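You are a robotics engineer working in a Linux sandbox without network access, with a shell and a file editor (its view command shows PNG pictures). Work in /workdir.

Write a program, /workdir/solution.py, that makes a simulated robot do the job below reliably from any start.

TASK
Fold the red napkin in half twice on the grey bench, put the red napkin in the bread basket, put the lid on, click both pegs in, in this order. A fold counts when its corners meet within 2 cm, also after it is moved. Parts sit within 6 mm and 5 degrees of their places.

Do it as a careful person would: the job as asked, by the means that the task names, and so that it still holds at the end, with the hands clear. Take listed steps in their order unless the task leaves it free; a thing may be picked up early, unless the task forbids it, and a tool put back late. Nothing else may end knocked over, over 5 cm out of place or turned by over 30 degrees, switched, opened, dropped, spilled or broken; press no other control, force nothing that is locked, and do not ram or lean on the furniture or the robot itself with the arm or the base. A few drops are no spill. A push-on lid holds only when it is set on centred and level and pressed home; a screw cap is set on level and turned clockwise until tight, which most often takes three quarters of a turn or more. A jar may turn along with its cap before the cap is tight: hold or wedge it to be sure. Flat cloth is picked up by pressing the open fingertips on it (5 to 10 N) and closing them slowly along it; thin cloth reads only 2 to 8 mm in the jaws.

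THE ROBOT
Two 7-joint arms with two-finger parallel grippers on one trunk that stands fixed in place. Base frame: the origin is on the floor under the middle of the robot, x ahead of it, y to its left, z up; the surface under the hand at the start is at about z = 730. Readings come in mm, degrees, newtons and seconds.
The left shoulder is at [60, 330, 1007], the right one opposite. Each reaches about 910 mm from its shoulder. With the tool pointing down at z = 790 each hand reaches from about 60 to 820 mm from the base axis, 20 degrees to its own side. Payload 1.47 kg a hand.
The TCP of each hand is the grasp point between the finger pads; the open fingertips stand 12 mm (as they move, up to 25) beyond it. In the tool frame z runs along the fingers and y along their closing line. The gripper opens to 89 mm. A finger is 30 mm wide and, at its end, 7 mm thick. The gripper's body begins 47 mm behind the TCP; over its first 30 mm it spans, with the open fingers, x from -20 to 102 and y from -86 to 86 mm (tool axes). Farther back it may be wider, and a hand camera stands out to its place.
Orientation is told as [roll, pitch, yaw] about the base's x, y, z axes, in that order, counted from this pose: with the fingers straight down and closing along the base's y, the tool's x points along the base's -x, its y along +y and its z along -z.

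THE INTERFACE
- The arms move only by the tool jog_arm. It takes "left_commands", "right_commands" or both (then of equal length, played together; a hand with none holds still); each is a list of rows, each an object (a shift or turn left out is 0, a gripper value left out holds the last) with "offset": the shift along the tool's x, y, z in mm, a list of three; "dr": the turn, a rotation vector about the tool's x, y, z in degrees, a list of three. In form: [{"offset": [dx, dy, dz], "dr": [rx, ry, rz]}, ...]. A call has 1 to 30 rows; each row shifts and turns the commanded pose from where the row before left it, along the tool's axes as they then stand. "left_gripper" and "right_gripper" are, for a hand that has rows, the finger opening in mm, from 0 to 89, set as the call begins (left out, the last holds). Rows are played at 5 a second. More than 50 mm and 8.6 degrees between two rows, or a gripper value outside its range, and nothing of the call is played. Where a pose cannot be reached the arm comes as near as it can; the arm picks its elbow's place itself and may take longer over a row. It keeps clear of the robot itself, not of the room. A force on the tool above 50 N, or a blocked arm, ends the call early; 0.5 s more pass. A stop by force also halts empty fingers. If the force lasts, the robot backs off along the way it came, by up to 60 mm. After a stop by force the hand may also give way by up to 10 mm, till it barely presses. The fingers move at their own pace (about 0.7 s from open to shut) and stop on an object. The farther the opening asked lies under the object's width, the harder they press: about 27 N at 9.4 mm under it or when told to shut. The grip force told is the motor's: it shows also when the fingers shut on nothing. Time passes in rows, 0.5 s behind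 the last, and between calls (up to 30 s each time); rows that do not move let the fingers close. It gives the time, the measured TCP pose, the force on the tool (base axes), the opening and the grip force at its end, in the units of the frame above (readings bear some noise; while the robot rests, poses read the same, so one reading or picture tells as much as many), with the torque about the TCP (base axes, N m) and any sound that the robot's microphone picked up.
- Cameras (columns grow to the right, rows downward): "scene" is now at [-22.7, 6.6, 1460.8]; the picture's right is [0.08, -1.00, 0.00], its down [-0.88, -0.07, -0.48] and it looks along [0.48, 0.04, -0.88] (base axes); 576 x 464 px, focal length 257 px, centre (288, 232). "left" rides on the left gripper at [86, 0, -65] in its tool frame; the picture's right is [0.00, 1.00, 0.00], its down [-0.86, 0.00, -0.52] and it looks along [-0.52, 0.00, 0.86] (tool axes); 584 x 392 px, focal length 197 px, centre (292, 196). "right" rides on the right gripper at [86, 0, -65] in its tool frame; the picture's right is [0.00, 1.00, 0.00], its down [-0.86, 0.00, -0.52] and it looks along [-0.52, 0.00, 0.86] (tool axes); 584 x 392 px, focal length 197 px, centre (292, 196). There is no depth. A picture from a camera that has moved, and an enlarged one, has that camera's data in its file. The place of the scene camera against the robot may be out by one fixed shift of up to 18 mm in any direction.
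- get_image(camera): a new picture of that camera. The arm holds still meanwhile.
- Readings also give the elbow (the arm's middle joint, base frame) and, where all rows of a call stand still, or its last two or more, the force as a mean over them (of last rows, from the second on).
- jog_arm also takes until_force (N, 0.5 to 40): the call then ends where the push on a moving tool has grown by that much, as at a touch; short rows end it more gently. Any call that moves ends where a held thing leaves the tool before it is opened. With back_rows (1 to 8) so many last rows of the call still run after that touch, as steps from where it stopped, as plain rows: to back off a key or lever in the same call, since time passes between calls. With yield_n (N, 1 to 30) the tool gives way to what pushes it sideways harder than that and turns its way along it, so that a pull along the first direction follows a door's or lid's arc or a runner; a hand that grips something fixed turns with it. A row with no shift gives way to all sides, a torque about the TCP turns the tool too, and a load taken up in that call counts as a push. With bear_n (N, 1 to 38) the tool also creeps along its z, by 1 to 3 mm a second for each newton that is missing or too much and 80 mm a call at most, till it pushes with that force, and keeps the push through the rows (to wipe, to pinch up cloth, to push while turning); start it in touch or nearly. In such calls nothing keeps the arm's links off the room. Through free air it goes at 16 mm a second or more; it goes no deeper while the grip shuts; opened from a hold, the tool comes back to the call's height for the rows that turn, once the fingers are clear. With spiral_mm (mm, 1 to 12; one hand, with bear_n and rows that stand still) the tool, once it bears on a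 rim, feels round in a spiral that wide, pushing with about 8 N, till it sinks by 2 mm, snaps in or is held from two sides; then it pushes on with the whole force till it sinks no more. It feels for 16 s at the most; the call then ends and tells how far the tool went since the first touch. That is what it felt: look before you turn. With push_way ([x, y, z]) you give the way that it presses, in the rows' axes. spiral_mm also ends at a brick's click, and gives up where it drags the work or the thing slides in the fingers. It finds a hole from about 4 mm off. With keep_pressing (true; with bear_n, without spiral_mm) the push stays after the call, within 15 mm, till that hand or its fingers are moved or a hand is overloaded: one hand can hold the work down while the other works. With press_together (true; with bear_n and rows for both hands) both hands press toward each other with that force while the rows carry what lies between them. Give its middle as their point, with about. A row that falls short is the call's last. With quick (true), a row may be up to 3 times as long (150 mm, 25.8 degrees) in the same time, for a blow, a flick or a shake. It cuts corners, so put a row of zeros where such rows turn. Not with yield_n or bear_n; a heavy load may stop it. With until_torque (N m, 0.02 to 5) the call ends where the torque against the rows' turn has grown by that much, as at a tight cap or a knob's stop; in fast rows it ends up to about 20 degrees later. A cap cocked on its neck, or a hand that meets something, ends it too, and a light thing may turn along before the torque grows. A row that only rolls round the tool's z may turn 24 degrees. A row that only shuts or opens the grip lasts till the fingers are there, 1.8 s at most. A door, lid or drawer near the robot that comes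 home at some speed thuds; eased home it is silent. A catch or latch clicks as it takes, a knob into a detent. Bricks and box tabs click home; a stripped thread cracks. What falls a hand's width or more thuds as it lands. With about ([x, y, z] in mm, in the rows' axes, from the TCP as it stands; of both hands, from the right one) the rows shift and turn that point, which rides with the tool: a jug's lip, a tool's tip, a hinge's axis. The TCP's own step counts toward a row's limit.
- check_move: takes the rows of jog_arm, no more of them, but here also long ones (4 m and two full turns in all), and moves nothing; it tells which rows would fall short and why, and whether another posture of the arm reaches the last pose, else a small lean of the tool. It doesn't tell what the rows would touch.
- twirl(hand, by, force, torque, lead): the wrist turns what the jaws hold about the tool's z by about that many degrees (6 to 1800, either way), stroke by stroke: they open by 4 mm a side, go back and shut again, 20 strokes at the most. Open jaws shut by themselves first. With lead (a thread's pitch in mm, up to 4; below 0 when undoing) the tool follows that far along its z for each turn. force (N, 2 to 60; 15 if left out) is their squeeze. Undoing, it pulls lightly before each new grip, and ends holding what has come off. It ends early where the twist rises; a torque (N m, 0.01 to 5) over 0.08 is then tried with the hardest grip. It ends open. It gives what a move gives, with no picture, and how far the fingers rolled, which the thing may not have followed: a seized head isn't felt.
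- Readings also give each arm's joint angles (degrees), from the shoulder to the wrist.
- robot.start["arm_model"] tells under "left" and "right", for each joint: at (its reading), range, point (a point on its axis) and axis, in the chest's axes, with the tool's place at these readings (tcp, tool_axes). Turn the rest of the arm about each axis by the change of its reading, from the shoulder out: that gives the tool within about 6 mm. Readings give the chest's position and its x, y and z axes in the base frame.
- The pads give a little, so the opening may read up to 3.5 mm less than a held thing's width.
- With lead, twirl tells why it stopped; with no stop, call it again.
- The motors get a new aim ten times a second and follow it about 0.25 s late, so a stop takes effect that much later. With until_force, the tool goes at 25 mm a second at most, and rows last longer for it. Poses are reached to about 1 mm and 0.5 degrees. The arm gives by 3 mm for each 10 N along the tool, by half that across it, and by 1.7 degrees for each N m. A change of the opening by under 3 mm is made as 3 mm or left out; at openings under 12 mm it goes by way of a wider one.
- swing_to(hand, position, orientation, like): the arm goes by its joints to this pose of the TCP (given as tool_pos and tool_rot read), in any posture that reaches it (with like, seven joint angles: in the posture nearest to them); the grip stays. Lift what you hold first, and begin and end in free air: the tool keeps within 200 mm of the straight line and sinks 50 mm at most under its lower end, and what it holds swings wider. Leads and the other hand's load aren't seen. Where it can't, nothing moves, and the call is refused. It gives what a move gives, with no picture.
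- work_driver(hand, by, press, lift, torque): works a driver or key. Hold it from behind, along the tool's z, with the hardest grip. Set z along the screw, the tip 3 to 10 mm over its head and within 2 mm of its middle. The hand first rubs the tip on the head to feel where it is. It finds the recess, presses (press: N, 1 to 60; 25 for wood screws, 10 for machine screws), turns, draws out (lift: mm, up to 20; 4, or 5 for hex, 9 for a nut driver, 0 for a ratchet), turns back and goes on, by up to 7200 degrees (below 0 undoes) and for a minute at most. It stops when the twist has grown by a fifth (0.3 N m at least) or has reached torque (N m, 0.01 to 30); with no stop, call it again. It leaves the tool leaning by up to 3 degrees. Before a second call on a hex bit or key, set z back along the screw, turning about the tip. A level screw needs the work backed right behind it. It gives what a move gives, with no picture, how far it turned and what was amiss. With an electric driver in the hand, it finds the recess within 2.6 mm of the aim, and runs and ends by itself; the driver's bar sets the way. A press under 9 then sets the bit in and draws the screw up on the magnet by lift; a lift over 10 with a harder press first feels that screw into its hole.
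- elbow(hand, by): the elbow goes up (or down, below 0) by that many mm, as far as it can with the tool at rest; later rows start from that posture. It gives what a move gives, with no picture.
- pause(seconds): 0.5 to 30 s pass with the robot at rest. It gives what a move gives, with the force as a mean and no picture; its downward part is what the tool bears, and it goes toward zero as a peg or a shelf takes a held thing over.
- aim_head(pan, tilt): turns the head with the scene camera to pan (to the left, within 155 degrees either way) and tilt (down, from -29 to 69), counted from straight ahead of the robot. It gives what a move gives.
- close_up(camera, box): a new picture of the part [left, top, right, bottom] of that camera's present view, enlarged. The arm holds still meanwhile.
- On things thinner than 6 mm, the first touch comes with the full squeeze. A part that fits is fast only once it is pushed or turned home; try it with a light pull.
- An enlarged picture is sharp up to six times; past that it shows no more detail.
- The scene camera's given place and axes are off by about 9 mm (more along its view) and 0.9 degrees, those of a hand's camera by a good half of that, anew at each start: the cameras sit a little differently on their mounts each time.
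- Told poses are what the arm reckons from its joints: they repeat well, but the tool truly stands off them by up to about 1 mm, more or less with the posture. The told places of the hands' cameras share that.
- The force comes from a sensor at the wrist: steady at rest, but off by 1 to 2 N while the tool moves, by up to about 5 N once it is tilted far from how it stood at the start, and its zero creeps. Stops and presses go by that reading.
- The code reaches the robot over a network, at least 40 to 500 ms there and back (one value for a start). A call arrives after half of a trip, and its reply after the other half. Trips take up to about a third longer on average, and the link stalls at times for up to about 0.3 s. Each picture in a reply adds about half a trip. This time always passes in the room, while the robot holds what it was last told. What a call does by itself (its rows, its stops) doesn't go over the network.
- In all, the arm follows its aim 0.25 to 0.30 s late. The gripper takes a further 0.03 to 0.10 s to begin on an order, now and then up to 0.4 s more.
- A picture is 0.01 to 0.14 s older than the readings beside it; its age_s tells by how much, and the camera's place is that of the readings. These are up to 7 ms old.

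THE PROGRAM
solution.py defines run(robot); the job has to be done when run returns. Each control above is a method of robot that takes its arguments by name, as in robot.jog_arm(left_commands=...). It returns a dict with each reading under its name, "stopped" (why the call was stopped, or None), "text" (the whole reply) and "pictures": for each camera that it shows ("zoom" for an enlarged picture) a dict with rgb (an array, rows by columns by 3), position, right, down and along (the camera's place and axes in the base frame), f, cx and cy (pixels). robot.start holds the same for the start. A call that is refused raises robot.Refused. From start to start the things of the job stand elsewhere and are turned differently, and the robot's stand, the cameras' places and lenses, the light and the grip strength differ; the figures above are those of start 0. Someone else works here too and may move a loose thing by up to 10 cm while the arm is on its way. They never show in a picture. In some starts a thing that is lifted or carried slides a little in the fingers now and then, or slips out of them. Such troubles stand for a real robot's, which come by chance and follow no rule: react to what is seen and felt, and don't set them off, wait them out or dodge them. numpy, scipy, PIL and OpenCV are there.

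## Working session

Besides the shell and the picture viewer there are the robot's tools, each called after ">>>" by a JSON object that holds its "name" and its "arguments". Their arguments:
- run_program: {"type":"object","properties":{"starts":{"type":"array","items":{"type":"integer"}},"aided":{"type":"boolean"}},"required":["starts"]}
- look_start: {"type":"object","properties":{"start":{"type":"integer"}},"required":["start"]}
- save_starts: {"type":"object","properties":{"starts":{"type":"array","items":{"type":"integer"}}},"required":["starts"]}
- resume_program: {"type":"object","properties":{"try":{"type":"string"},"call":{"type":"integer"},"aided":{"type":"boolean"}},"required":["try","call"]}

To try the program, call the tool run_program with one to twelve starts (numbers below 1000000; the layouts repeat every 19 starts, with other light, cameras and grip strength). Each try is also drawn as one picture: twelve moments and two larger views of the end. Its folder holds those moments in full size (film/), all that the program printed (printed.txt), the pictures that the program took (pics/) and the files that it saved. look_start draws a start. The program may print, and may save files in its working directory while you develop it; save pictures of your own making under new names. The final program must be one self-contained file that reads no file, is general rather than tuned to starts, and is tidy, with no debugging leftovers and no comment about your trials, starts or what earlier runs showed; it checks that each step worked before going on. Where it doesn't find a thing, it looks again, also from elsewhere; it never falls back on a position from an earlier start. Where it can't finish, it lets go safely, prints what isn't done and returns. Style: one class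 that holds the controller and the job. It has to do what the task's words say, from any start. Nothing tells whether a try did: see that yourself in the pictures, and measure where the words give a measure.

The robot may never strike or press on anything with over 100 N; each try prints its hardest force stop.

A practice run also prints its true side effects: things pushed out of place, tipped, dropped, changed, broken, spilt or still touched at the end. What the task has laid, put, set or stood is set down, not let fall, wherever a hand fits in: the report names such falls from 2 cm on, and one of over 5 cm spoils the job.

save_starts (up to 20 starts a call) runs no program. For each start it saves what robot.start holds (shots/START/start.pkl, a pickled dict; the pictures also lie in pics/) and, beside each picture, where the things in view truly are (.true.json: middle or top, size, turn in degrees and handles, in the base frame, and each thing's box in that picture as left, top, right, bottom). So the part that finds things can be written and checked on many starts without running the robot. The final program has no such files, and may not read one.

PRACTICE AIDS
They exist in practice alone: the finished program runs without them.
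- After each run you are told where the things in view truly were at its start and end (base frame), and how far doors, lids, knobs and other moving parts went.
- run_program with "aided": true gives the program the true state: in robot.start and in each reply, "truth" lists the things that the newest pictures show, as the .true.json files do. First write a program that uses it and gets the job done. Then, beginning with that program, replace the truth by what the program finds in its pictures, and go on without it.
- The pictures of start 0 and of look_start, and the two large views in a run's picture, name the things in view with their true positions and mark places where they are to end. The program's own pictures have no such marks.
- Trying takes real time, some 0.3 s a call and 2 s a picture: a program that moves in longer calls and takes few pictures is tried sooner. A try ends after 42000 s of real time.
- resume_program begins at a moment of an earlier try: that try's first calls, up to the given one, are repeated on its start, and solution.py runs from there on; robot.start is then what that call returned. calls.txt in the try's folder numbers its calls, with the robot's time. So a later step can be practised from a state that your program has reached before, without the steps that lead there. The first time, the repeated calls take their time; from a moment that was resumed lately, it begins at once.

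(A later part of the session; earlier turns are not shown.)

```bash
cd /workdir; cat src/c_cloth.py src/d_control.py
```

```text
# ---------------------------------------------------------------- reading the napkin

def map_napkin(view, grid, height=2.):
    """The napkin as a picture shows it, or None: mask, outline (anticlockwise), and redness (1: a red check)."""
    image, seen = top_view(view, grid, height)
    look = colours(image, seen)
    peg = morph(morph(look.peg, cv2.MORPH_OPEN, 6 / grid.step), cv2.MORPH_DILATE, 3 / grid.step)
    red = morph(morph(look.napkin & ~peg, cv2.MORPH_CLOSE, 6 / grid.step), cv2.MORPH_OPEN, 3 / grid.step)
    parts = blobs(red)
    if not parts or parts[0].sum() * grid.step ** 2 < 60 ** 2:
        return None
    redness = look.redness / np.percentile(look.redness[parts[0]], 80)
    mask = parts[0] | (morph(parts[0], cv2.MORPH_DILATE, 6 / grid.step) & (redness > .17) & (look.hue < .42) & ~peg)
    mask = ndimage.binary_fill_holes(morph(mask, cv2.MORPH_CLOSE, 5 / grid.step))
    border = max(cv2.findContours(mask.astype(np.uint8), cv2.RETR_EXTERNAL, cv2.CHAIN_APPROX_NONE)[0], key=len)
    line = ndimage.gaussian_filter1d(grid.origin + border[:, 0, ::-1] * grid.step, 2, axis=0, mode='wrap')
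    line = line if cv2.contourArea(line.astype(np.float32), True) > 0 else line[::-1]
    way = np.r_[0, np.cumsum(np.linalg.norm(np.diff(line, axis=0), axis=1))]
    outline = np.column_stack([np.interp(np.arange(0, way[-1]), way, line[:, k]) for k in (0, 1)])
    return SimpleNamespace(grid=grid, mask=mask, redness=redness, outline=outline, area=mask.sum() * grid.step ** 2,
                           image=image, seen_from=view.place, centre=at(grid.xy[mask].mean(0)), whole=seen[morph(mask, cv2.MORPH_DILATE, 3)].all()
                           and not (mask[[0, -1]].any() or mask[:, [0, -1]].any()))


def bends(outline, span):
    """By how many degrees an outline turns at each point, judged over span to either side (above 0: outward)."""
    before, after = outline - np.roll(outline, span, 0), np.roll(outline, -span, 0) - outline
    return wrap(np.degrees(np.arctan2(after[:, 1], after[:, 0]) - np.arctan2(before[:, 1], before[:, 0])))


def match_check(napkin, origin, way, side, offsets, turns, pattern):
    """Where a piece of the check pattern fits best near origin, its u along way and its v to that side.

    Gives the fit (1 at best), the origin and the way.
    """
    uv, wanted = pattern
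    ways = np.array([heading(bearing(way) + turn)[:2] for turn in turns])
    frames = np.stack([ways, side * ways[:, ::-1] * (-1, 1)], 1)
    shifts = np.array([(u, v) for u in offsets[0] for v in offsets[1]])
    values = sample(napkin.grid, napkin.redness, origin[:2] + (shifts[:, None] + uv) @ frames[:, None])
    values -= values.mean(-1, keepdims=True)
    fit = values @ unit(wanted - wanted.mean()) / (np.linalg.norm(values, axis=-1) + 1e-6)
    turn, shift = np.unravel_index(fit.argmax(), fit.shape)
    return float(fit.max()), at(origin[:2] + shifts[shift] @ frames[turn]), vec(*ways[turn], 0)


def check_pattern(u_range, v_range, corner):
    """Points around the first red check at the napkin's edge or corner, with their redness."""
    u, v = np.meshgrid(np.arange(*u_range, 1.), np.arange(*v_range, 1.), indexing='ij')
    redness = np.where((u % CHECK >= CHECK - STRIPE) | (v % CHECK >= CHECK - STRIPE), .3, 1.)
    redness[(v < 0) | (corner & (u < 0))] = .12
    redness = ndimage.gaussian_filter(redness, 1.5, mode='nearest')
    return np.column_stack([u[::2, ::2].ravel(), v[::2, ::2].ravel()]) + .5, redness[::2, ::2].ravel()


def cream_sign(napkin, origin, way, inward):
    """Above 0 if a cream stripe runs along the edge outside the red check at origin."""
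    line = origin + np.arange(5, 25, 2.)[:, None] * way
    band, bench, stripe = (vec(*(np.median(sample(napkin.grid, napkin.image[..., channel], line + depth * inward))
                                 for channel in range(3))) for depth in (-4, -12, 31))
    return float((band - bench) @ (stripe - bench) / max(norm(stripe - bench) ** 2, 1) - .42)


def find_corners(napkin):
    """The napkin's own corners that lie flat on the bare bench, best first.

    Each has its tip, the ways of its two edges and whether these are cream.
    """
    outline, pattern = napkin.outline, check_pattern((-5, 46), (-5, 46), True)
    bend = bends(outline, 24)
    corners = []
    for k in np.flatnonzero((bend == ndimage.maximum_filter1d(bend, 41, mode='wrap')) & (bend > 55) & (bend < 125)):
        tip = outline[k]
        middle = unit(outline[(k + 24) % len(outline)] - tip) + unit(outline[k - 24] - tip)
        fit, origin, way = match_check(napkin, tip, heading(bearing(middle) - 45), 1, [np.arange(-6, 8, 1.5)] * 2,
                                       range(-15, 16, 3), pattern)
        ways = [way, across(way)]
        cream = [cream_sign(napkin, origin, ways[j], ways[1 - j]) > 0 for j in (0, 1)]
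        tip = origin - STRIPE * (cream[0] * ways[1] + cream[1] * ways[0])
        corners.append(SimpleNamespace(fit=fit, tip=tip, origin=origin, ways=ways, cream=cream))
    return sorted(corners, key=lambda corner: -corner.fit)


def follow_edge(napkin, corner, j):
    """The checks along one edge of a corner, as far as that edge lies open.

    Each has its origin, a point on the edge, the ways along and inward, and how flat the napkin lies there (1 at best).
    """
    side, rim, inner = 1 - 2 * j, check_pattern((-14, 42), (-10, 22), False), check_pattern((-10, 38), (6, 66), False)
    origin, way, checks = corner.origin, corner.ways[j], []
    for _ in range(9):
        fit, origin, way = match_check(napkin, origin + CHECK * way, way, side, (np.arange(-9, 3.1, 1.5), np.arange(-9, 9.1, 1.5)),
                                       range(-30, 31, 5), rim)
        inward = side * across(way)
        if fit < .6 or sample(napkin.grid, napkin.mask.astype(float), [origin + 14 * way - 12 * inward])[0] > .5:
            break
        flat = match_check(napkin, origin, way, side, [np.arange(-3, 3.1, 1.5)] * 2, range(-12, 13, 3), inner)[0]
        point = origin + 14 * way - STRIPE * corner.cream[j] * inward
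        checks.append(SimpleNamespace(origin=origin, point=point, way=way, inward=inward, flat=flat))
    return checks


def make_hold(place, way, inward=None, corner=False):
    """A place to lift by, the way from it along the held edge to the other hand, and, on a true edge, the way inward."""
    return SimpleNamespace(place=at(place), way=unit(at(way) - at((0, 0))), inward=inward, corner=corner)


def find_holds(napkin):
    """Pairs of places to lift the napkin by, each with its merit.

    Best are the corners of a whole edge, then a corner and a far point of its edge, then any two ends of the heap.
    """
    def by_corner(corner, j):
        return make_hold(corner.tip, corner.ways[j], corner.ways[1 - j], True)

    corners = [corner for corner in find_corners(napkin) if corner.fit > .76]
    pairs = []
    for corner in corners:
        corner.edges = [follow_edge(napkin, corner, j) for j in (0, 1)]
        for j, checks in enumerate(corner.edges):
            for count, check in enumerate(checks, 1):
                merit = 12 + 7 * count - 2 * sum(other.flat < .45 for other in checks[:count]) + 110 * (min(check.flat, .65) - .5)
                far = make_hold(check.point, -check.way, check.inward)
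                pairs.append((merit + 40 * (corner.fit - .8), [by_corner(corner, j), far]))
    for k, a in enumerate(corners):
        for b in corners[:k]:
            ends = [[(norm(one.edges[j][-1].point - other.tip) if len(one.edges[j]) > 7 else 99,
                      -one.ways[j] @ (other.tip - one.tip), j) for j in (0, 1)] for one, other in ((a, b), (b, a))]
            joined, length = min(min(ends[0])[0], min(ends[1])[0]) < 45, norm(a.tip - b.tip)
            if length < NAPKIN + 12 and (joined or (sum(a.cream) + sum(b.cream)) % 2):
                i, j = (min(end, key=lambda edge: (edge[0] > 45, edge[1]))[2] for end in ends)
                whole = joined and max(len(a.edges[i]), len(b.edges[j])) == 9 and length > NAPKIN - 20
                pairs.append((20 + 15 * joined + 60 * whole + 20 * (a.fit + b.fit), [by_corner(a, i), by_corner(b, j)]))
    outline = napkin.outline
    bend = bends(outline, 30)
    ends = [outline[k] + 24 * across(unit(outline[(k + 30) % len(outline)] - outline[k - 30]))[:2]
            for k in np.flatnonzero((bend == ndimage.maximum_filter1d(bend, 51, mode='wrap')) & (bend > 15))]
    for k, a in enumerate(ends):
        pairs += [(min(norm(a - b), 300) / 12, [make_hold(a, b - a), make_hold(b, a - b)]) for b in ends[:k]]
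    return [(merit, holds) for merit, holds in pairs if norm(holds[0].place - holds[1].place) > 105 + 20 * sum(hold.corner for hold in holds)]


def bounding_box(napkin, about):
    """The smallest rectangle around the napkin: its middle, the way of the side nearest to about, and the sizes along and across."""
    middle, sizes, turn = cv2.minAreaRect(napkin.outline.astype(np.float32))
    way = heading(about + wrap(turn - about, 90))
    return at(middle), way, sizes if abs(way @ heading(turn)) > .5 else sizes[::-1]


def find_middle_line(napkin):
    """If the napkin lies spread out: the middles of two opposite edges, as holds.

    The corners with one cream edge are limp. The line runs so that none of them ends at the bottom of the stack.
    """
    centre, ahead, _ = bounding_box(napkin, 0)
    quarter = lambda corner: (np.sign((corner.tip - centre) @ ahead), np.sign((corner.tip - centre) @ across(ahead)))
    corners = {quarter(corner): corner for corner in find_corners(napkin)[::-1] if corner.fit > .74}
    if abs(bearing(ahead)) > 25 or len(corners) < 4 or napkin.area < .965 * NAPKIN ** 2 or any(
            abs(norm(a.tip - b.tip) - NAPKIN / 2 * norm(vec(*p) - q)) > 13 for p, a in corners.items() for q, b in corners.items()):
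        return None
    edges = [(corner, j, follow_edge(napkin, corner, j)) for corner in corners.values() for j in (0, 1)]
    cream = sum((-(cream_sign(napkin, check.origin, check.way, check.inward) + .45) * check.inward
                 for _, _, checks in edges for check in checks), np.zeros(3))
    cream_end = sum(np.sign(cream @ way) * way for way in (ahead, across(ahead)))
    if (cream @ ahead) * (cream @ across(ahead)) < 0:
        ahead = across(ahead)
    pattern, middles = check_pattern((-48, 42), (-6, 46), False), {hand: [] for hand in HANDS}
    for corner, j, checks in edges:
        if abs(corner.ways[j] @ ahead) > .7 and len(checks) >= 5:
            _, origin, way = match_check(napkin, checks[4].origin, checks[4].way, 1 - 2 * j,
                                         (np.arange(-3, 3.1, .5), np.arange(-3, 4.)), range(-4, 5), pattern)
            inward = (1 - 2 * j) * across(way)
            middle = origin - STRIPE * ((way @ cream_end < 0) * way + (inward @ cream_end < 0) * inward)
            middles[HANDS[int(inward @ across(ahead) > 0)]].append(middle)
    if any(not found or norm(found[0] - found[-1]) > 7 for found in middles.values()):
        return None
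    middles = {hand: np.mean(found, 0) for hand, found in middles.items()}
    return {hand: make_hold(middles[hand], SIDE[hand] * (middles['right'] - middles['left'])) for hand in HANDS}


def farthest(napkin, way):
    """The point of the napkin's outline that lies farthest that way."""
    return at(napkin.outline[np.argmax(napkin.outline @ way[:2])])


def fold_miss(napkin, open_way, folds):
    """About how far the corners of a napkin that is folded so many times lie from each other.

    Its open corners point along open_way: to either side of it after one fold, and to its left after two.
    Layers that are out of line widen the outline, and the checks tell where the top layer's corner lies in it.
    """
    centre, way, sizes = bounding_box(napkin, bearing(open_way))
    wanted = vec(NAPKIN / 2, NAPKIN / folds)
    if napkin.area < .9 * sizes[0] * sizes[1] or np.min(sizes - wanted) < -10:
        return np.inf
    pattern, misses = check_pattern((6, 74), (6, 74), False), [2 * norm(np.maximum(sizes - wanted - 4, 0))]
    for side in (1, -1)[:3 - folds]:
        corner, out = centre + (sizes[0] * way + side * sizes[1] * across(way)) / 2, unit(way + side * across(way))
        fit, origin, _ = match_check(napkin, corner, -way, side, [np.arange(-3, 26, 1.5)] * 2, range(-9, 10, 3), pattern)
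        misses += [norm(origin - corner) - 4 + 100 * max(0, .7 - fit), (corner - farthest(napkin, out)) @ out - 3]
    return max(misses)


class Job:
    """The controller and the job. A step that goes wrong raises RuntimeError and is tried again."""

    def __init__(self, robot):
        self.robot = robot
        self.state = dict(robot.start)
        self.mount = {}
        self.wall = None
        self.lid = self.basket = self.rack = None
        self.pegs = []
        self.heap = self.lane = np.zeros((0, 2))
        self.zone = self.entry = self.way = None
        self.seats = []
        self.folds = self.passes = self.area = self.redone = self.flips = self.snaps = self.mishaps = 0
        self.fresh = self.stowed = self.peg_ready = False
        self.lost = True
        self.taken = {}
        self.chance = np.random.default_rng(0)

    # ------------------------------------------------------------ moving

    def pose(self, hand):
        axes = Rotation.from_euler('xyz', self.state[hand + '_tool_rot'], degrees=True).as_matrix() @ TOOL_DOWN
        tip = vec(*self.state[hand + '_tool_pos']) + TIP * axes[:, 2]
        yaw, lean = yaw_and_lean(axes)
        rolled = bearing(outward(hand, tip)) + 180 + SIDE[hand] * self.state[hand + '_joint angles'][6]
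        return make_pose(tip, rolled + wrap(yaw - rolled), lean)

    def opening(self, hand):
        return self.state[hand + '_opening']

    def holding(self, hand):
        return self.opening(hand) > 1 and self.state[hand + '_finger_force'] > 10

    def force(self, hand):
        return vec(*self.state[hand + '_ft_force'])

    def wall_overlap(self, pose, opening):
        """How far a hand would stand in the safety margin of the wall and its sill (below 0: clear)."""
        if self.wall is None:
            return 0.
        points = hull(pose, opening)
        limit = np.clip(.35 * (SILL_LOW - points[:, 2]) - SILL_OUT - 10, -SILL_OUT - 10, -5)
        return float(np.max(points[:, 0] - self.wall - limit))

    def aim(self, hand, tip, yaw, opening=0, uneven=40.):
        """A pose at tip that leans as little as reach and wall allow, and at most by uneven toward one finger."""
        pose, closing = make_pose(tip, wrist_yaw(hand, tip, yaw)[0]), heading(yaw + 90)
        for _ in range(60):
            if overreach(hand, pose) > 0:
                lean = pose.lean + outward(hand, tip)
            elif self.wall_overlap(pose, opening) > 0:
                lean = pose.lean + vec(1, 0, 0)
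            elif cramp(hand, pose) > 0 and norm(pose.lean) < 20:
                lean = pose.lean - outward(hand, tip)
            else:
                break
            lean -= closing * (lean @ closing - np.clip(lean @ closing, -uneven, uneven))
< truncated lines 264-286 >
...r hand, hand_rows in rows.items()}
        for hand in rows if grip is not None else ():
            arguments[hand + '_gripper'] = float(grip[hand] if isinstance(grip, dict) else grip)
            if arguments[hand + '_gripper'] > self.opening(hand):
                self.taken.pop(hand, None)
        self.state.update(self.robot.jog_arm(**arguments, **options))
        stopped = self.state['stopped'] or ''
        self.snaps += any(line.startswith('heard') and 'snap' in line for line in self.state['text'].splitlines())
        if not limit and ('blocked' in stopped or 'passed its limit' in stopped):
            raise RuntimeError(stopped)
        return stopped

    def hold(self, hands, rows=1, grip=None, **options):
        """Stand still, while the fingers move or the hands bear down."""
        return self.jog({hand: [{'offset': [0, 0, 0]}] * rows for hand in hands}, grip, **options)

    def track(self, start, end, count, opening):
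        """So many steps from pose to pose, which give way to the wall."""
        poses = [between(start, end, k / count) for k in range(count + 1)]
        overlaps = [self.wall_overlap(pose, opening) for pose in poses]
        return [shifted(pose, vec(min(0, max(0, overlaps[0], overlaps[-1]) - overlap), 0, 0)) for pose, overlap in zip(poses, overlaps)]

    def move(self, ways, step=45., grip=None, settle=0, **options):
        """Take one or both hands through their poses together. Gives the reason of a stop, if any."""
        ways = {hand: [self.pose(hand)] + (way if isinstance(way, list) else [way]) for hand, way in ways.items()}
        rows = {hand: [] for hand in ways}
        for leg in range(len(next(iter(ways.values()))) - 1):
            ends = {hand: way[leg:leg + 2] for hand, way in ways.items()}
            count = 1 + int(max(max(norm(b.tip - a.tip) / step, np.hypot(b.yaw - a.yaw, norm(b.lean - a.lean)) / 8)
                                for a, b in ends.values()))
            while True:
                tracks = {hand: self.track(a, b, count, self.opening(hand)) for hand, (a, b) in ends.items()}
                if all(norm(q.tip - p.tip) < 45.5 for poses in tracks.values() for p, q in zip(poses, poses[1:])):
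                    break
                count += 1
            for hand, poses in tracks.items():
                for p, q in zip(poses, poses[1:]):
                    shift = q.tip - p.tip - TIP * (q.axes[:, 2] - p.axes[:, 2])
                    turn = Rotation.from_matrix(p.axes.T @ q.axes).as_rotvec()
                    rows[hand].append({'offset': (p.axes.T @ shift).tolist(), 'dr': np.degrees(turn).tolist()})
        rows = {hand: hand_rows + [{'offset': [0, 0, 0]}] * settle for hand, hand_rows in rows.items()}
        for first in range(0, len(next(iter(rows.values()))), 30):
            stopped = self.jog({hand: hand_rows[first:first + 30] for hand, hand_rows in rows.items()}, grip, **options)
            if stopped:
                return stopped
        return ''

    def go(self, ways, step=45., grip=None, settle=0, within=8.):
        """Move, and make sure that the hands arrive."""
        goals = {hand: way[-1] if isinstance(way, list) else way for hand, way in ways.items()}
        for _ in range(3):
            stopped = self.move(ways, step, grip, settle)
            if not stopped and all(norm(self.pose(hand).tip - goal.tip) < within for hand, goal in goals.items()):
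                return
            if any(hand in self.taken and self.opening(hand) < .6 for hand in goals):
                raise RuntimeError('something slipped out of a hand')
            ways = self.remaining(ways) if stopped else goals
        raise RuntimeError('a hand does not get to its place')

    def remaining(self, ways):
        """What is left of the ways after a stop."""
        hand, way = next(iter(ways.items()))
        if not isinstance(way, list):
            return ways
        tip = self.pose(hand).tip
        detours = [norm(tip - a.tip) + norm(b.tip - tip) - norm(b.tip - a.tip) for a, b in zip(way, way[1:])]
        passed = next((k + 1 for k, detour in enumerate(detours) if detour < 2), 0)
        return {hand: way[passed:] for hand, way in ways.items()}

    def route(self, hand, goal, opening, height=110.):
        """The way up from the bench, across, and down to a pose."""
        start = self.pose(hand)
        return [self.hover(hand, pose, max(0, BENCH_Z + height - pose.tip[2]), opening) for pose in (start, goal)] + [goal]

    def travel(self, goals, grip=None, height=110., settle=0):
        """Bring hands to their poses over the things on the bench."""
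        widest = {hand: max(self.opening(hand), (grip[hand] if isinstance(grip, dict) else grip) or 0) for hand in goals}
        self.go({hand: self.route(hand, goal, widest[hand], height) for hand, goal in goals.items()}, grip=grip, settle=settle)

    def rest_pose(self, hand):
        return make_pose((400, SIDE[hand] * 440, 1010), 180 + SIDE[hand] * 90)

    def rest(self, *hands):
        """Bring hands out of the way, each to its own side."""
        goals = {hand: self.rest_pose(hand) for hand in hands}
        goals = {hand: goal for hand, goal in goals.items() if norm(self.pose(hand).tip - goal.tip) > 20}
        if goals:
            self.travel(goals)

    def make_room(self, hand, point):
        """Send the other hand away if it stands near where this one is to work."""
        other = HANDS[hand == 'left']
        if SIDE[hand] * (min(point[1], self.pose(hand).tip[1], key=lambda y: SIDE[hand] * y) - self.pose(other).tip[1]) < 330:
            self.rest(other)

    def straighten(self, hand):
        """Give an arm its plain elbow-up posture, high over the bench."""
        now = self.pose(hand)
        place = vec(380, SIDE[hand] * 330, 1080)
        self.go({hand: [make_pose((min(now.tip[0], 450), now.tip[1], max(now.tip[2], 1000)), now.yaw, now.lean),
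                        make_pose(place, now.yaw)]}, within=40.)
        self.state.update(self.robot.swing_to(hand=hand, position=(place + UP * TIP).tolist(),
                                              orientation=[0, 0, 180 + SIDE[hand] * 20], like=[5, -10, 0, 120, 0, 70, 0]))

    def ease_arms(self):
        """Straighten an arm whose joints have wandered far from the plain posture."""
        for hand in HANDS:
            joints = self.state[hand + '_joint angles']
            if max(abs(joints[k]) for k in (0, 2, 4)) > 70 or joints[5] < 0:
                self.make_room(hand, vec(380, SIDE[hand] * 330, 0))
                self.straighten(hand)

    # ------------------------------------------------------------ looking

    def picture(self, hand, centre=None, half=None):
        """A picture by a hand's camera; with centre and half, enlarged to that part of the bench."""
        if centre is None:
            return make_view(self.robot.get_image(camera=hand)['pictures'][hand], self.mount[hand])
        pose, lens = self.pose(hand), self.lens[hand]
        camera = SimpleNamespace(place=pose.tip + pose.axes @ CAMERA_PLACE, axes=pose.axes @ CAMERA_AXES, f=lens.f, centre=lens.centre)
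        uv = project(camera, [centre + half * heading(a) for a in range(0, 360, 30)])
        size = vec(*lens.rgb.shape[1::-1])
        low, high = np.clip(uv.min(0), 0, size), np.clip(uv.max(0), 0, size)
        span = size * np.clip(((high - low) / size).max(), 1 / 6, 1)
        low = np.clip((low + high - span) / 2, 0, size - span)
        reply = self.robot.close_up(camera=hand, box=[int(round(v)) for v in (*low, *(low + span))])
        return make_view(reply['pictures']['zoom'], self.mount[hand])

    def viewpoint(self, hand, centre, distance, yaw=None, pitch=13.):
        """A pose that has the camera so far over centre, or as near to that as is safe."""
        yaw = 180 + SIDE[hand] * 90 if yaw is None else yaw
        for back in range(0, 200, 8):
            lean = vec(.15 * min(back, 110), 0, 0) - heading(yaw) * pitch
            tip = centre + vec(-back, 0, distance) - tool_axes(yaw, lean) @ CAMERA_PLACE
            pose = make_pose(tip, wrist_yaw(hand, tip, yaw)[0], lean)
            if max(overreach(hand, pose), self.wall_overlap(pose, 89)) <= 0:
                break
        return self.hover(hand, pose, 0, 89)

    def look(self, hand, centre, half, distance, yaw=None, pitch=13., grip=None):
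        goal = self.viewpoint(hand, centre, distance, yaw, pitch)
        self.make_room(hand, goal.tip)
        self.travel({hand: goal}, grip, settle=2)
        return self.picture(hand, centre, half)

    def calibrate(self):
        """Find how each hand camera truly sits, from the open fingers in its picture."""
        self.lens = {hand: make_view(self.robot.get_image(camera=hand)['pictures'][hand]) for hand in HANDS}
        if min(self.opening(hand) for hand in HANDS) < 88:
            self.hold(HANDS, 4, grip=89)
        for hand in HANDS:
            (u, v), f, fits = self.lens[hand].centre, self.lens[hand].f, []
            for _ in range(5):
                box = [int(u - .68 * f), int(v - .08 * f), int(u + .68 * f), int(v + .83 * f)]
                fits.append(fit_mount(make_view(self.robot.close_up(camera=hand, box=box)['pictures']['zoom']), self.opening(hand)))
                if fits[-1][1] < .3:
                    break
                self.go({hand: shifted(self.pose(hand), vec(-25, SIDE[hand] * 40, 10))}, settle=2)
            mount, miss = min(fits, key=lambda fit: fit[1])
            self.mount[hand] = mount if miss < .5 else np.zeros(6)

    def bench_grid(self, step=2.):
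        return make_grid((self.wall - BENCH_DEPTH / 2, 0), (BENCH_DEPTH / 2 - 4, BENCH_HALF + 120), step)

    def survey(self, shift):
        """Map the bench from high above: wall, lid, basket, rack, pegs and napkin."""
        high = lambda hand, y: make_pose((440 + shift, y + shift, 1130), 180 + SIDE[hand] * 90)
        self.travel({'left': high('left', 540), 'right': high('right', -480)}, settle=2)
        views = [self.picture(hand) for hand in HANDS]
        self.travel({'left': high('left', 130)}, settle=2)
        views.append(self.picture('left'))
        self.wall = self.wall or find_wall(views)
        if self.wall is None:
            raise RuntimeError('the far edge of the bench is not seen')
        grid = self.bench_grid()
        self.note_weaves(views, grid)
        racks = [(view, rack) for view in views for rack in find_racks(view, grid, (self.lid, self.basket))]
        if racks and not self.rack:
            self.rack = min(racks, key=lambda pair: norm(at(pair[0].place) - pair[1].centre))[1]
        self.pegs = []
        for view in views:
            self.note_pegs(view, grid, forget=False)
        self.heap = max((find_napkin(view, grid) for view in views), key=len)

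    def note_weaves(self, views, grid):
        """Enter the lid and the basket in the map."""
        sightings = [(view, weave) for view in views for weave in find_weave(view, grid)]
        sightings.sort(key=lambda pair: (not pair[1].whole, norm(at(pair[0].place) - pair[1].centre)))
        found = {}
        for view, weave in sightings:
            if all(norm(weave.centre - other.centre) > 150 for other in found.values()):
                weave.knob = find_knob(view, weave.centre, 150)
                found.setdefault('basket' if weave.knob is None else 'lid', weave)
        if 'lid' not in found or not ('basket' in found or self.basket):
            raise RuntimeError('the lid or the basket is not seen')
        if 'basket' in found:
            self.basket = SimpleNamespace(**vars(found['basket']), half=123., level=BLOCK_TOP, hole=BASKET_HOLE, holes=[])
        covered = norm(found['lid'].centre - self.basket.centre) < 150
        self.lid = SimpleNamespace(**vars(found['lid']), half=129., level=TAB_TOP + BLOCK_TOP * covered, hole=LID_HOLE, holes=[])
        if not covered:
            self.locate('right', self.basket)
            self.locate(hand_for(self.lid.centre), self.lid)

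    def note_pegs(self, view, grid, forget=True):
        """Enter the pegs that a picture shows in the map, and strike out those that it shows to be gone."""
        found = [peg for peg in find_pegs(view, grid) if self.wall - BENCH_DEPTH < peg.centre[0] < self.wall
                 and all(norm(lift_to(view, peg.centre, PEG_TOP - 6) - at(hole, PEG_TOP - 6)) > 20 for hole in self.seats)]
        if forget:
            shown = ndimage.binary_erosion(top_view(view, grid)[1], iterations=int(12 / grid.step)).astype(float)
            self.pegs = [peg for peg in self.pegs if not sample(grid, shown, [peg.centre], 0)[0]]
        for peg in found:
            twins = [other for other in self.pegs if norm(other.centre - peg.centre) < 18]
            if peg.whole or not twins:
                self.pegs = [other for other in self.pegs if all(other is not twin for twin in twins)] + [peg]
        return found

    def locate(self, hand, thing):
        """Measure the lid or the basket by its two holes. Gives whether they are seen."""
        for shift in ((0, 0, 0), (30, 0, 0), (-30, 30, 0)):
            view = self.look(hand, at(thing.centre + shift, thing.level), 195, 390)
            pair = find_hole_pair(view, thing.centre, thing.level, thing.hole)
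            if pair:
                vars(thing).update(vars(pair))
                return True
            weaves = find_weave(self.picture(hand), make_grid(thing.centre, 300, 2.))
            if weaves:
                thing.centre = min((weave.centre for weave in weaves), key=lambda centre: norm(centre - thing.centre))
        return False

    def clearance(self, points, but=()):
        """The distance of points from the things on the bench."""
        distances = [weave_distance(points, thing) for thing in (self.lid, self.basket) if all(thing is not b for b in but)]
        distances += [box_distance(points, peg.centre, bearing(peg.way), (PEG_LENGTH / 2, PEG_RADIUS), 5)
                      for peg in self.pegs if all(peg is not b for b in but)]
        if self.rack:
            distances.append(box_distance(points, self.rack.centre, self.rack.yaw, (46, 17)))
        return np.min(distances, 0)

    def free_spot(self, hands, room, cost, but=(), edge=None, back=110.):
        """The cheapest place within easy reach that has so much room around it, or None."""
        xy = self.bench_grid(5.).xy.reshape(-1, 2)
        fits = (self.clearance(xy, but) > room) & (xy[:, 0] > self.wall - BENCH_DEPTH + (edge or room))
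        fits &= (xy[:, 0] < self.wall - back) & (abs(xy[:, 1]) < BENCH_HALF - (edge or room) * .6)
        for hand in hands:
            fits &= abs(np.linalg.norm(xy - SHOULDER[hand][:2], axis=1) - 450) < 225
        for taken in (self.heap, self.lane):
            if len(taken):
                fits[fits] = spatial.cKDTree(taken).query(xy[fits])[0] > room
        return at(xy[fits][np.argmin(cost(xy[fits]))]) if fits.any() else None
```

```bash
cd /workdir; sed -n 55,85p src/d_control.py; cat src/e_rigid.py
```

```text
                lean = pose.lean + vec(1, 0, 0)
            elif cramp(hand, pose) > 0 and norm(pose.lean) < 20:
                lean = pose.lean - outward(hand, tip)
            else:
                break
            lean -= closing * (lean @ closing - np.clip(lean @ closing, -uneven, uneven))
            pose = make_pose(tip, pose.yaw, lean * min(1, 40 / max(norm(lean), 1)))
        return pose

    def strain(self, hand, pose, opening, but=()):
        """What speaks against a pose: 0 if it is upright, in easy reach and clear of everything."""
        points = hull(pose, opening)
        low = points[points[:, 2] < BENCH_Z + 62]
        room = self.clearance(low, but).min() if len(low) else 99
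        roll = wrist_yaw(hand, pose.tip, pose.yaw)[1]
        beyond = max(overreach(hand, pose), self.wall_overlap(pose, opening), BENCH_Z + 6 - points[8:, 2].min())
        return (.5 * norm(pose.lean) + 6 * max(0, 6 - room) + max(0, roll - 150) + .5 * max(0, cramp(hand, pose) - 20)
                + 100 * (roll > 170) + 100 * (beyond > 3))

    def hover(self, hand, pose, height, opening):
        """A pose over the given one, drawn toward the robot as far as reach and wall ask."""
        pose = shifted(pose, UP * height)
        while overreach(hand, pose) > 0:
            pose = shifted(pose, -3 * outward(hand, pose.tip))
        return shifted(pose, vec(-max(0, self.wall_overlap(pose, opening)), 0, 0))

    def jog(self, rows, grip=None, limit=False, **options):
        """Play rows for one or both hands. Gives the reason of a stop; one by overload counts as a fault, unless limit."""
        arguments = {hand + '_commands': hand_rows for hand, hand_rows in rows.items()}
        for hand in rows if grip is not None else ():
            arguments[hand + '_gripper'] = float(grip[hand] if isinstance(grip, dict) else grip)

    # ------------------------------------------------------------ the lid

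    def set_down(self, hand, pose, early=14., late=5., force=4.):
        """Lower what a hand holds till it touches, about at pose. Gives how far over pose that was."""
        self.travel({hand: shifted(pose, UP * early)}, height=early + pose.tip[2] - BENCH_Z)
        self.move({hand: shifted(pose, -UP * late)}, step=4., until_force=force)
        return self.pose(hand).tip[2] - pose.tip[2]

    def let_go(self, hand, opening, rise=60.):
        """Open a little and rise."""
        self.hold([hand], 1, grip=opening)
        pose = self.pose(hand)
        self.go({hand: [shifted(pose, -25 * pose.axes[:, 2]), self.hover(hand, pose, rise, opening)]}, step=25.)

    def take_knob(self, hand, pose, opening):
        """Come down on the lid's knob and close on it. Gives the pose at which it was taken."""
        self.go({hand: shifted(pose, UP * 22)}, grip=opening)
        if self.move({hand: pose}, step=6., until_force=8):
            raise RuntimeError('the fingers landed on the knob')
        self.hold([hand], 1, grip=0)
        if not 12 < self.opening(hand) < 36:
            raise RuntimeError('the knob was missed')
        self.taken[hand] = self.pose(hand)
        return self.pose(hand)

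    def carry_lid(self, hand, centre, yaw=None, level=0.):
        """Take the lid by its knob and set it down at centre, with its holes along yaw, so high over the bench."""
        lid = self.lid
        yaw = lid.yaw if yaw is None else yaw
        options = [(wrist_yaw(hand, lid.centre, lid.yaw + 90 + a), wrist_yaw(hand, centre, yaw + 90 + b))
                   for a in (0, 180) for b in (0, 180)]
        (pick_yaw, _), (put_yaw, _) = min(options, key=lambda o: max(o[0][1], o[1][1], 110) + .3 * abs(o[0][0] - o[1][0]))
        pick = self.aim(hand, at(lid.centre, KNOB_GRIP), pick_yaw, 50)
        self.travel({hand: shifted(pick, UP * 75)}, grip=50, settle=1)
        pair = find_hole_pair(self.picture(hand), lid.centre, TAB_TOP, LID_HOLE)
        if not pair or norm(pair.centre - lid.centre) > 8:
            raise RuntimeError('the lid is no longer where it was')
        held = self.take_knob(hand, shifted(pick, pair.centre - lid.centre), 50)
        put = make_pose(at(centre, held.tip[2] - BENCH_Z + level), put_yaw, spin(UP * (put_yaw - pick_yaw)) @ held.lean)
        self.make_room(hand, centre)
        self.go({hand: shifted(held, UP * 75)}, step=20.)
        self.go({hand: make_pose(at(centre, KNOB_GRIP + 75), put.yaw, put.lean)}, step=30.)
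        if self.opening(hand) < 12:
            raise RuntimeError('the lid slipped out')
        if self.set_down(hand, put, early=26.) > 7 and level:
            raise RuntimeError('the lid does not sink onto the basket')
        lid.centre, lid.yaw, lid.level = at(centre), yaw, level + TAB_TOP
        self.let_go(hand, 50)

    def lid_spot(self):
        """A place for the lid that both hands reach."""
        near = (self.basket.centre[:2] + vec(0, 330) + vec(self.wall - 380, 0)) / 2
        for room in (175, 160, 145):
            spot = self.free_spot(HANDS, room, lambda xy: np.linalg.norm(xy - near, axis=1), [self.lid], 140, 180)
            if spot is not None:
                return spot
        raise RuntimeError('there is no room to set the lid down')

    def measure_lid(self, hand):
        """Measure the lid. One that lies askew on something is set down flat instead."""
        if self.locate(hand, self.lid):
            return
        views = [self.look(hand, at(self.lid.centre + vec(x, 0, 0), 50), 260, 330) for x in (-110, 20)]
        knobs = [find_knob(view, self.lid.centre, 170) for view in views]
        if any(knob is None for knob in knobs):
            raise RuntimeError("the lid's knob is not seen")
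        knob, spot = meeting_point(views, knobs), self.lid_spot()
        pick = self.aim(hand, knob + UP * (KNOB_GRIP - KNOB_MIDDLE), bearing(outward(hand, knob)) + 180, 64)
        self.travel({hand: shifted(pick, UP * 50)}, grip=64)
        held = self.take_knob(hand, pick, 64)
        self.taken[hand] = make_pose(at(spot, KNOB_GRIP), held.yaw, held.lean)
        self.make_room(hand, spot)
        raise RuntimeError('the lid lies askew')

    # ------------------------------------------------------------ the pegs

    def examine(self, hand, peg):
        """Look at a peg from close above. Gives the peg as it lies now."""
        centre = peg.centre
        for _ in range(3):
            found = self.note_pegs(self.look(hand, centre, 60, 200, pitch=0., grip=40), make_grid(centre, 60, .5))
            if found and min(norm(peg.centre - centre) for peg in found) < 30:
                return min(found, key=lambda peg: norm(peg.centre - centre))
            found = found or self.note_pegs(self.look(hand, centre, 190, 380), make_grid(centre, 190, 1.2))
            if not found:
                break
            centre = min((peg.centre for peg in found), key=lambda place: norm(place - centre))
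        raise RuntimeError('a peg is no longer where it was')

    def peg_grips(self, hand, peg, by_pin=False):
        """Ways to take a lying peg as (cost, pose, opening), best first: across its head, or else by its ends."""
        kinds = [(offset, askew, 38 + abs(askew) / 4, abs(offset + 11) + abs(askew) / 2)
                 for offset in (-19, -11, -3, 3) for askew in (0, -12, 12)]
        kinds += [(0, 90 + askew, 58, 25 + abs(askew)) for askew in (0, -6, 6)]
        kinds = [(offset, turn + flip, opening, cost) for offset, turn, opening, cost in kinds for flip in (0, 180)]
        grips = []
        for offset, turn, opening, cost in [(PIN_GRIP, 180, 26, 0)] if by_pin else kinds:
            yaw = bearing(peg.way) + turn
            tip = at(peg.centre + offset * peg.way, 5)
            pitch = self.aim(hand, tip, yaw, opening, uneven=7.).lean @ heading(yaw)
            pose = self.aim(hand, tip + .18 * pitch * heading(yaw), yaw, opening, uneven=7.)
            sink = min(fingertips(pose, width)[:, 2].min() for width in (opening, opening - 14)) - BENCH_Z - 1.5
            pose = shifted(pose, -UP * sink)
            cost += self.strain(hand, pose, opening, [peg]) + .03 * wrist_yaw(hand, pose.tip, yaw)[1]
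            grips.append((cost + by_pin * 2 * norm(pose.lean), pose, opening))
        return sorted(grips, key=lambda grip: grip[0])

    def take_peg(self, hand, peg, pose, opening):
        """Close a hand on a lying peg. Gives the pose at which it was taken."""
        self.make_room(hand, pose.tip)
        self.travel({hand: shifted(pose, -pose.axes[:, 2] * 28)}, grip=opening, height=80.)
        if self.move({hand: pose}, step=6., until_force=8) and self.pose(hand).tip[2] > pose.tip[2] + 4:
            raise RuntimeError('the fingers landed on something beside the peg')
        self.hold([hand], 1, grip=40 if opening > 50 else 0)
        if not self.holding(hand):
            raise RuntimeError('the peg was missed')
        self.pegs = [other for other in self.pegs if other is not peg]
        self.taken[hand] = self.pose(hand)
        return self.pose(hand)

    def move_peg(self, hand, peg, spot):
        """Bring a peg to spot, its pin away from the robot; one that lies by the wall is only drawn off it."""
        _, pose, opening = self.peg_grips(hand, peg)[0]
        held = self.take_peg(hand, peg, pose, opening)
        if opening > 50:
            spot, rotation = peg.centre - vec(85, 0, 0), np.eye(3)
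            self.go({hand: shifted(held, vec(-85, 0, 1.5))}, step=12.)
        else:
            middle = bearing(outward(hand, spot)) + 180
            turns = [wrap(way - bearing(peg.way)) + lap for way in (0, 45, -45, 90) for lap in (-360, 0, 360)]
            turn = next((turn for turn in turns if abs(held.yaw + turn - middle) < 140), middle - held.yaw)
            rotation = spin(UP * turn)
            put = make_pose(at(spot, PEG_RADIUS) + rotation @ (held.tip - peg.centre), held.yaw + turn, rotation @ held.lean)
            self.make_room(hand, spot)
            self.travel({hand: shifted(put, UP * 10)}, height=self.headroom(held.tip, spot))
            if not self.holding(hand):
                raise RuntimeError('the peg slipped out')
            self.move({hand: shifted(put, -UP * 1.5)}, step=4., until_force=3)
        self.let_go(hand, opening)
        self.pegs.append(SimpleNamespace(centre=at(spot, PEG_RADIUS), way=rotation @ peg.way, whole=True))
        return self.pegs[-1]

    def lay_peg(self, hand, peg):
        """Lay down a peg that stands on its head."""
        way = unit(at((self.wall - BENCH_DEPTH / 2, 0)) - at(peg.centre))
        pose = self.aim(hand, at(peg.centre, 8), bearing(way), 44)
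        held = self.take_peg(hand, peg, pose, 44)
        tilted = make_pose(at(peg.centre + 40 * way, 22), held.yaw, -way * 45)
        self.go({hand: [shifted(held, UP * 25), shifted(tilted, UP * 12)]}, step=20.)
        self.move({hand: shifted(tilted, -UP * 12)}, step=4., until_force=3)
        self.let_go(hand, 44)

    def headroom(self, start, end):
        """How high fingertips have to pass between two places."""
        points = np.linspace(start, end, 30)
        return 105. if min(weave_distance(points, thing).min() for thing in (self.lid, self.basket)) < 70 else 38.

    def fetch_peg(self):
        """Take a loose peg by its pin with the left hand."""
        if not self.pegs:
            raise RuntimeError('no loose peg is seen')
        peg = min(self.pegs, key=lambda peg: self.peg_grips('left', peg, by_pin=True)[0][0])
        for _ in range(5):
            hand = 'left' if peg.centre[1] > -100 else 'right'
            peg = self.examine(hand, peg)
            if not peg.whole:
                self.lay_peg(hand, peg)
                continue
            cost, pose, opening = self.peg_grips('left', peg, by_pin=True)[0]
            if hand == 'left' and cost < 12:
                return self.take_peg(hand, peg, pose, opening)
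            near = (peg.centre[:2] + 2 * vec(self.wall - 320, 130)) / 3
            spot = self.free_spot({hand, 'left'}, 70, lambda xy: np.linalg.norm(xy - near, axis=1), [peg], edge=130, back=200)
            peg = self.move_peg(hand, peg, spot)
        raise RuntimeError('the peg does not lie so that its pin can be taken')

    def hand_over(self, insert, seat):
        """Pass the peg, held by its pin, to the right hand, so that it hangs upright at the pose insert."""
        head_way = unit((0, -1, 1))
        place = vec(min(self.wall - 300, 540), max(self.basket.centre[1] + 380, 40), BENCH_Z + 75)
        give = make_pose(place, 270, (0, -45, 0))
        top = place - give.axes[:, 2] * (PEG_RADIUS - 1.5) + head_way * (PIN_GRIP + PEG_LENGTH / 2)
        frame = tool_axes(180, (0, 45, 0)) @ tool_axes(insert.yaw).T
        take = make_pose(top + frame @ (insert.tip - seat), *yaw_and_lean(frame @ insert.axes))
        take.yaw = wrist_yaw('right', take.tip, take.yaw)[0]
        self.travel({'left': give, 'right': shifted(take, head_way * 60)}, grip={'left': 0, 'right': 40}, height=75.)
        if not self.holding('left'):
            raise RuntimeError('the peg slipped out')
        self.go({'left': give, 'right': shifted(take, head_way * 22)}, settle=1)
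        if self.move({'right': take}, step=6., until_force=6):
            raise RuntimeError('the right hand met the peg end on')
        self.hold(['right'], 1, grip=0)
        if not 14 < self.opening('right') < 25:
            raise RuntimeError('the right hand missed the peg')
        self.taken['right'] = make_pose(at(place + vec(0, -60, 0), 24), take.yaw, take.lean)
        self.peg_ready = True
        self.hold(['left'], 1, grip=40)
        self.go({'left': shifted(give, -give.axes[:, 2] * 60)}, step=20., settle=1)

    def hole_pose(self, hole, outside, height, opening):
        """The right hand's pose so far outside and over the top of a seated peg, closing along the lid's rim."""
        out = unit(at(hole) - self.basket.centre)
        poses = [self.aim('right', at(hole, PEG_TOP + height) + outside * out, bearing(way), opening) for way in (out, -out)]
        return min(poses, key=lambda pose: self.strain('right', pose, opening, [self.basket, self.lid]))

    def stand_peg(self, index):
        """Stand a peg in one of the holes, through the lid's tab."""
        hole, sightings = self.seats[index], []
        if not self.holding('right'):
            self.fetch_peg()
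            self.hand_over(self.hole_pose(hole, 3, -HEAD_GRIP, 40), at(hole, PEG_TOP))
        middle = bearing(outward('right', hole)) + 180
        for yaw in sorted((middle - 90, middle + 90), key=lambda yaw: abs(yaw - self.pose('right').yaw)):
            sightings += find_holes(self.look('right', hole, 35, 200, yaw, 0.), hole, BLOCK_TOP, BASKET_HOLE, 25)[:1]
        if len(sightings) < 2 or norm(sightings[0][1] - sightings[1][1]) > 8:
            raise RuntimeError('the hole for the peg is not seen')
        self.seats[index] = (sightings[0][1] + sightings[1][1]) / 2
        insert = self.hole_pose(self.seats[index], 3, -HEAD_GRIP, 40)
        self.travel({'right': shifted(insert, UP * 30)}, height=110., settle=1)
        if not self.holding('right'):
            raise RuntimeError('the peg slipped out')
        self.move({'right': shifted(insert, UP * 2)}, step=4., until_force=10)
        if self.pose('right').tip[2] - insert.tip[2] > 11:
            self.hold(['right'], 3, bear_n=10, spiral_mm=4)
        pose = self.pose('right')
        if pose.tip[2] - insert.tip[2] > 11:
            self.go({'right': shifted(pose, UP * 30)}, step=15.)
            raise RuntimeError('the peg does not enter its hole')
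        self.seats[index] += (pose.tip - insert.tip) * vec(1, 1, 0)
        self.peg_ready = False
        self.let_go('right', 40, 38.)

    def press_peg(self, index):
        """Click a standing peg home with closed fingers.

        A slow push would tip the basket, so the pushes are short, each a little deeper than the last.
        """
        pose = self.hole_pose(self.seats[index], 0, 0, 0)
        inward, seated = -outward('right', pose.tip), skimming(pose, 0, 0).tip[2]
        self.hold(['right'], 1, grip=0)
        self.travel({'right': skimming(pose, 0, 18)}, height=PEG_TOP + 28, settle=1)
        for depth in (14, 21, 25, 29, 33, 37, 37, 0):
            if not self.move({'right': shifted(pose, -UP * 4)}, step=3., until_force=2):
                break
            top = self.pose('right')
            if top.tip[2] - seated < (4 if self.snaps > index else 1.5):
                self.go({'right': self.hover('right', pose, 50, 0)})
                return
            if depth:
                self.move({'right': shifted(top, 2 * inward - 2.5 * UP)}, settle=1)
                top = self.pose('right')
                self.move({'right': [shifted(top, depth * (BEND * inward - UP)), shifted(top, 2.5 * UP - 2 * inward),
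                                     shifted(top, 12 * UP - 2 * inward)]}, limit=True)
        raise RuntimeError('the peg does not click in')

    def peg_stands(self, index):
        """Whether a peg's head shows over one of the holes."""
        top = at(self.seats[index], PEG_TOP + 4)
        grid = make_grid(top, 40, .7)
        head = colours(*top_view(self.look('right', top, 50, 200, pitch=0.), grid, PEG_TOP + 4)).peg
        return head[np.linalg.norm(grid.xy - top[:2], axis=-1) < 12].mean() > .35
```

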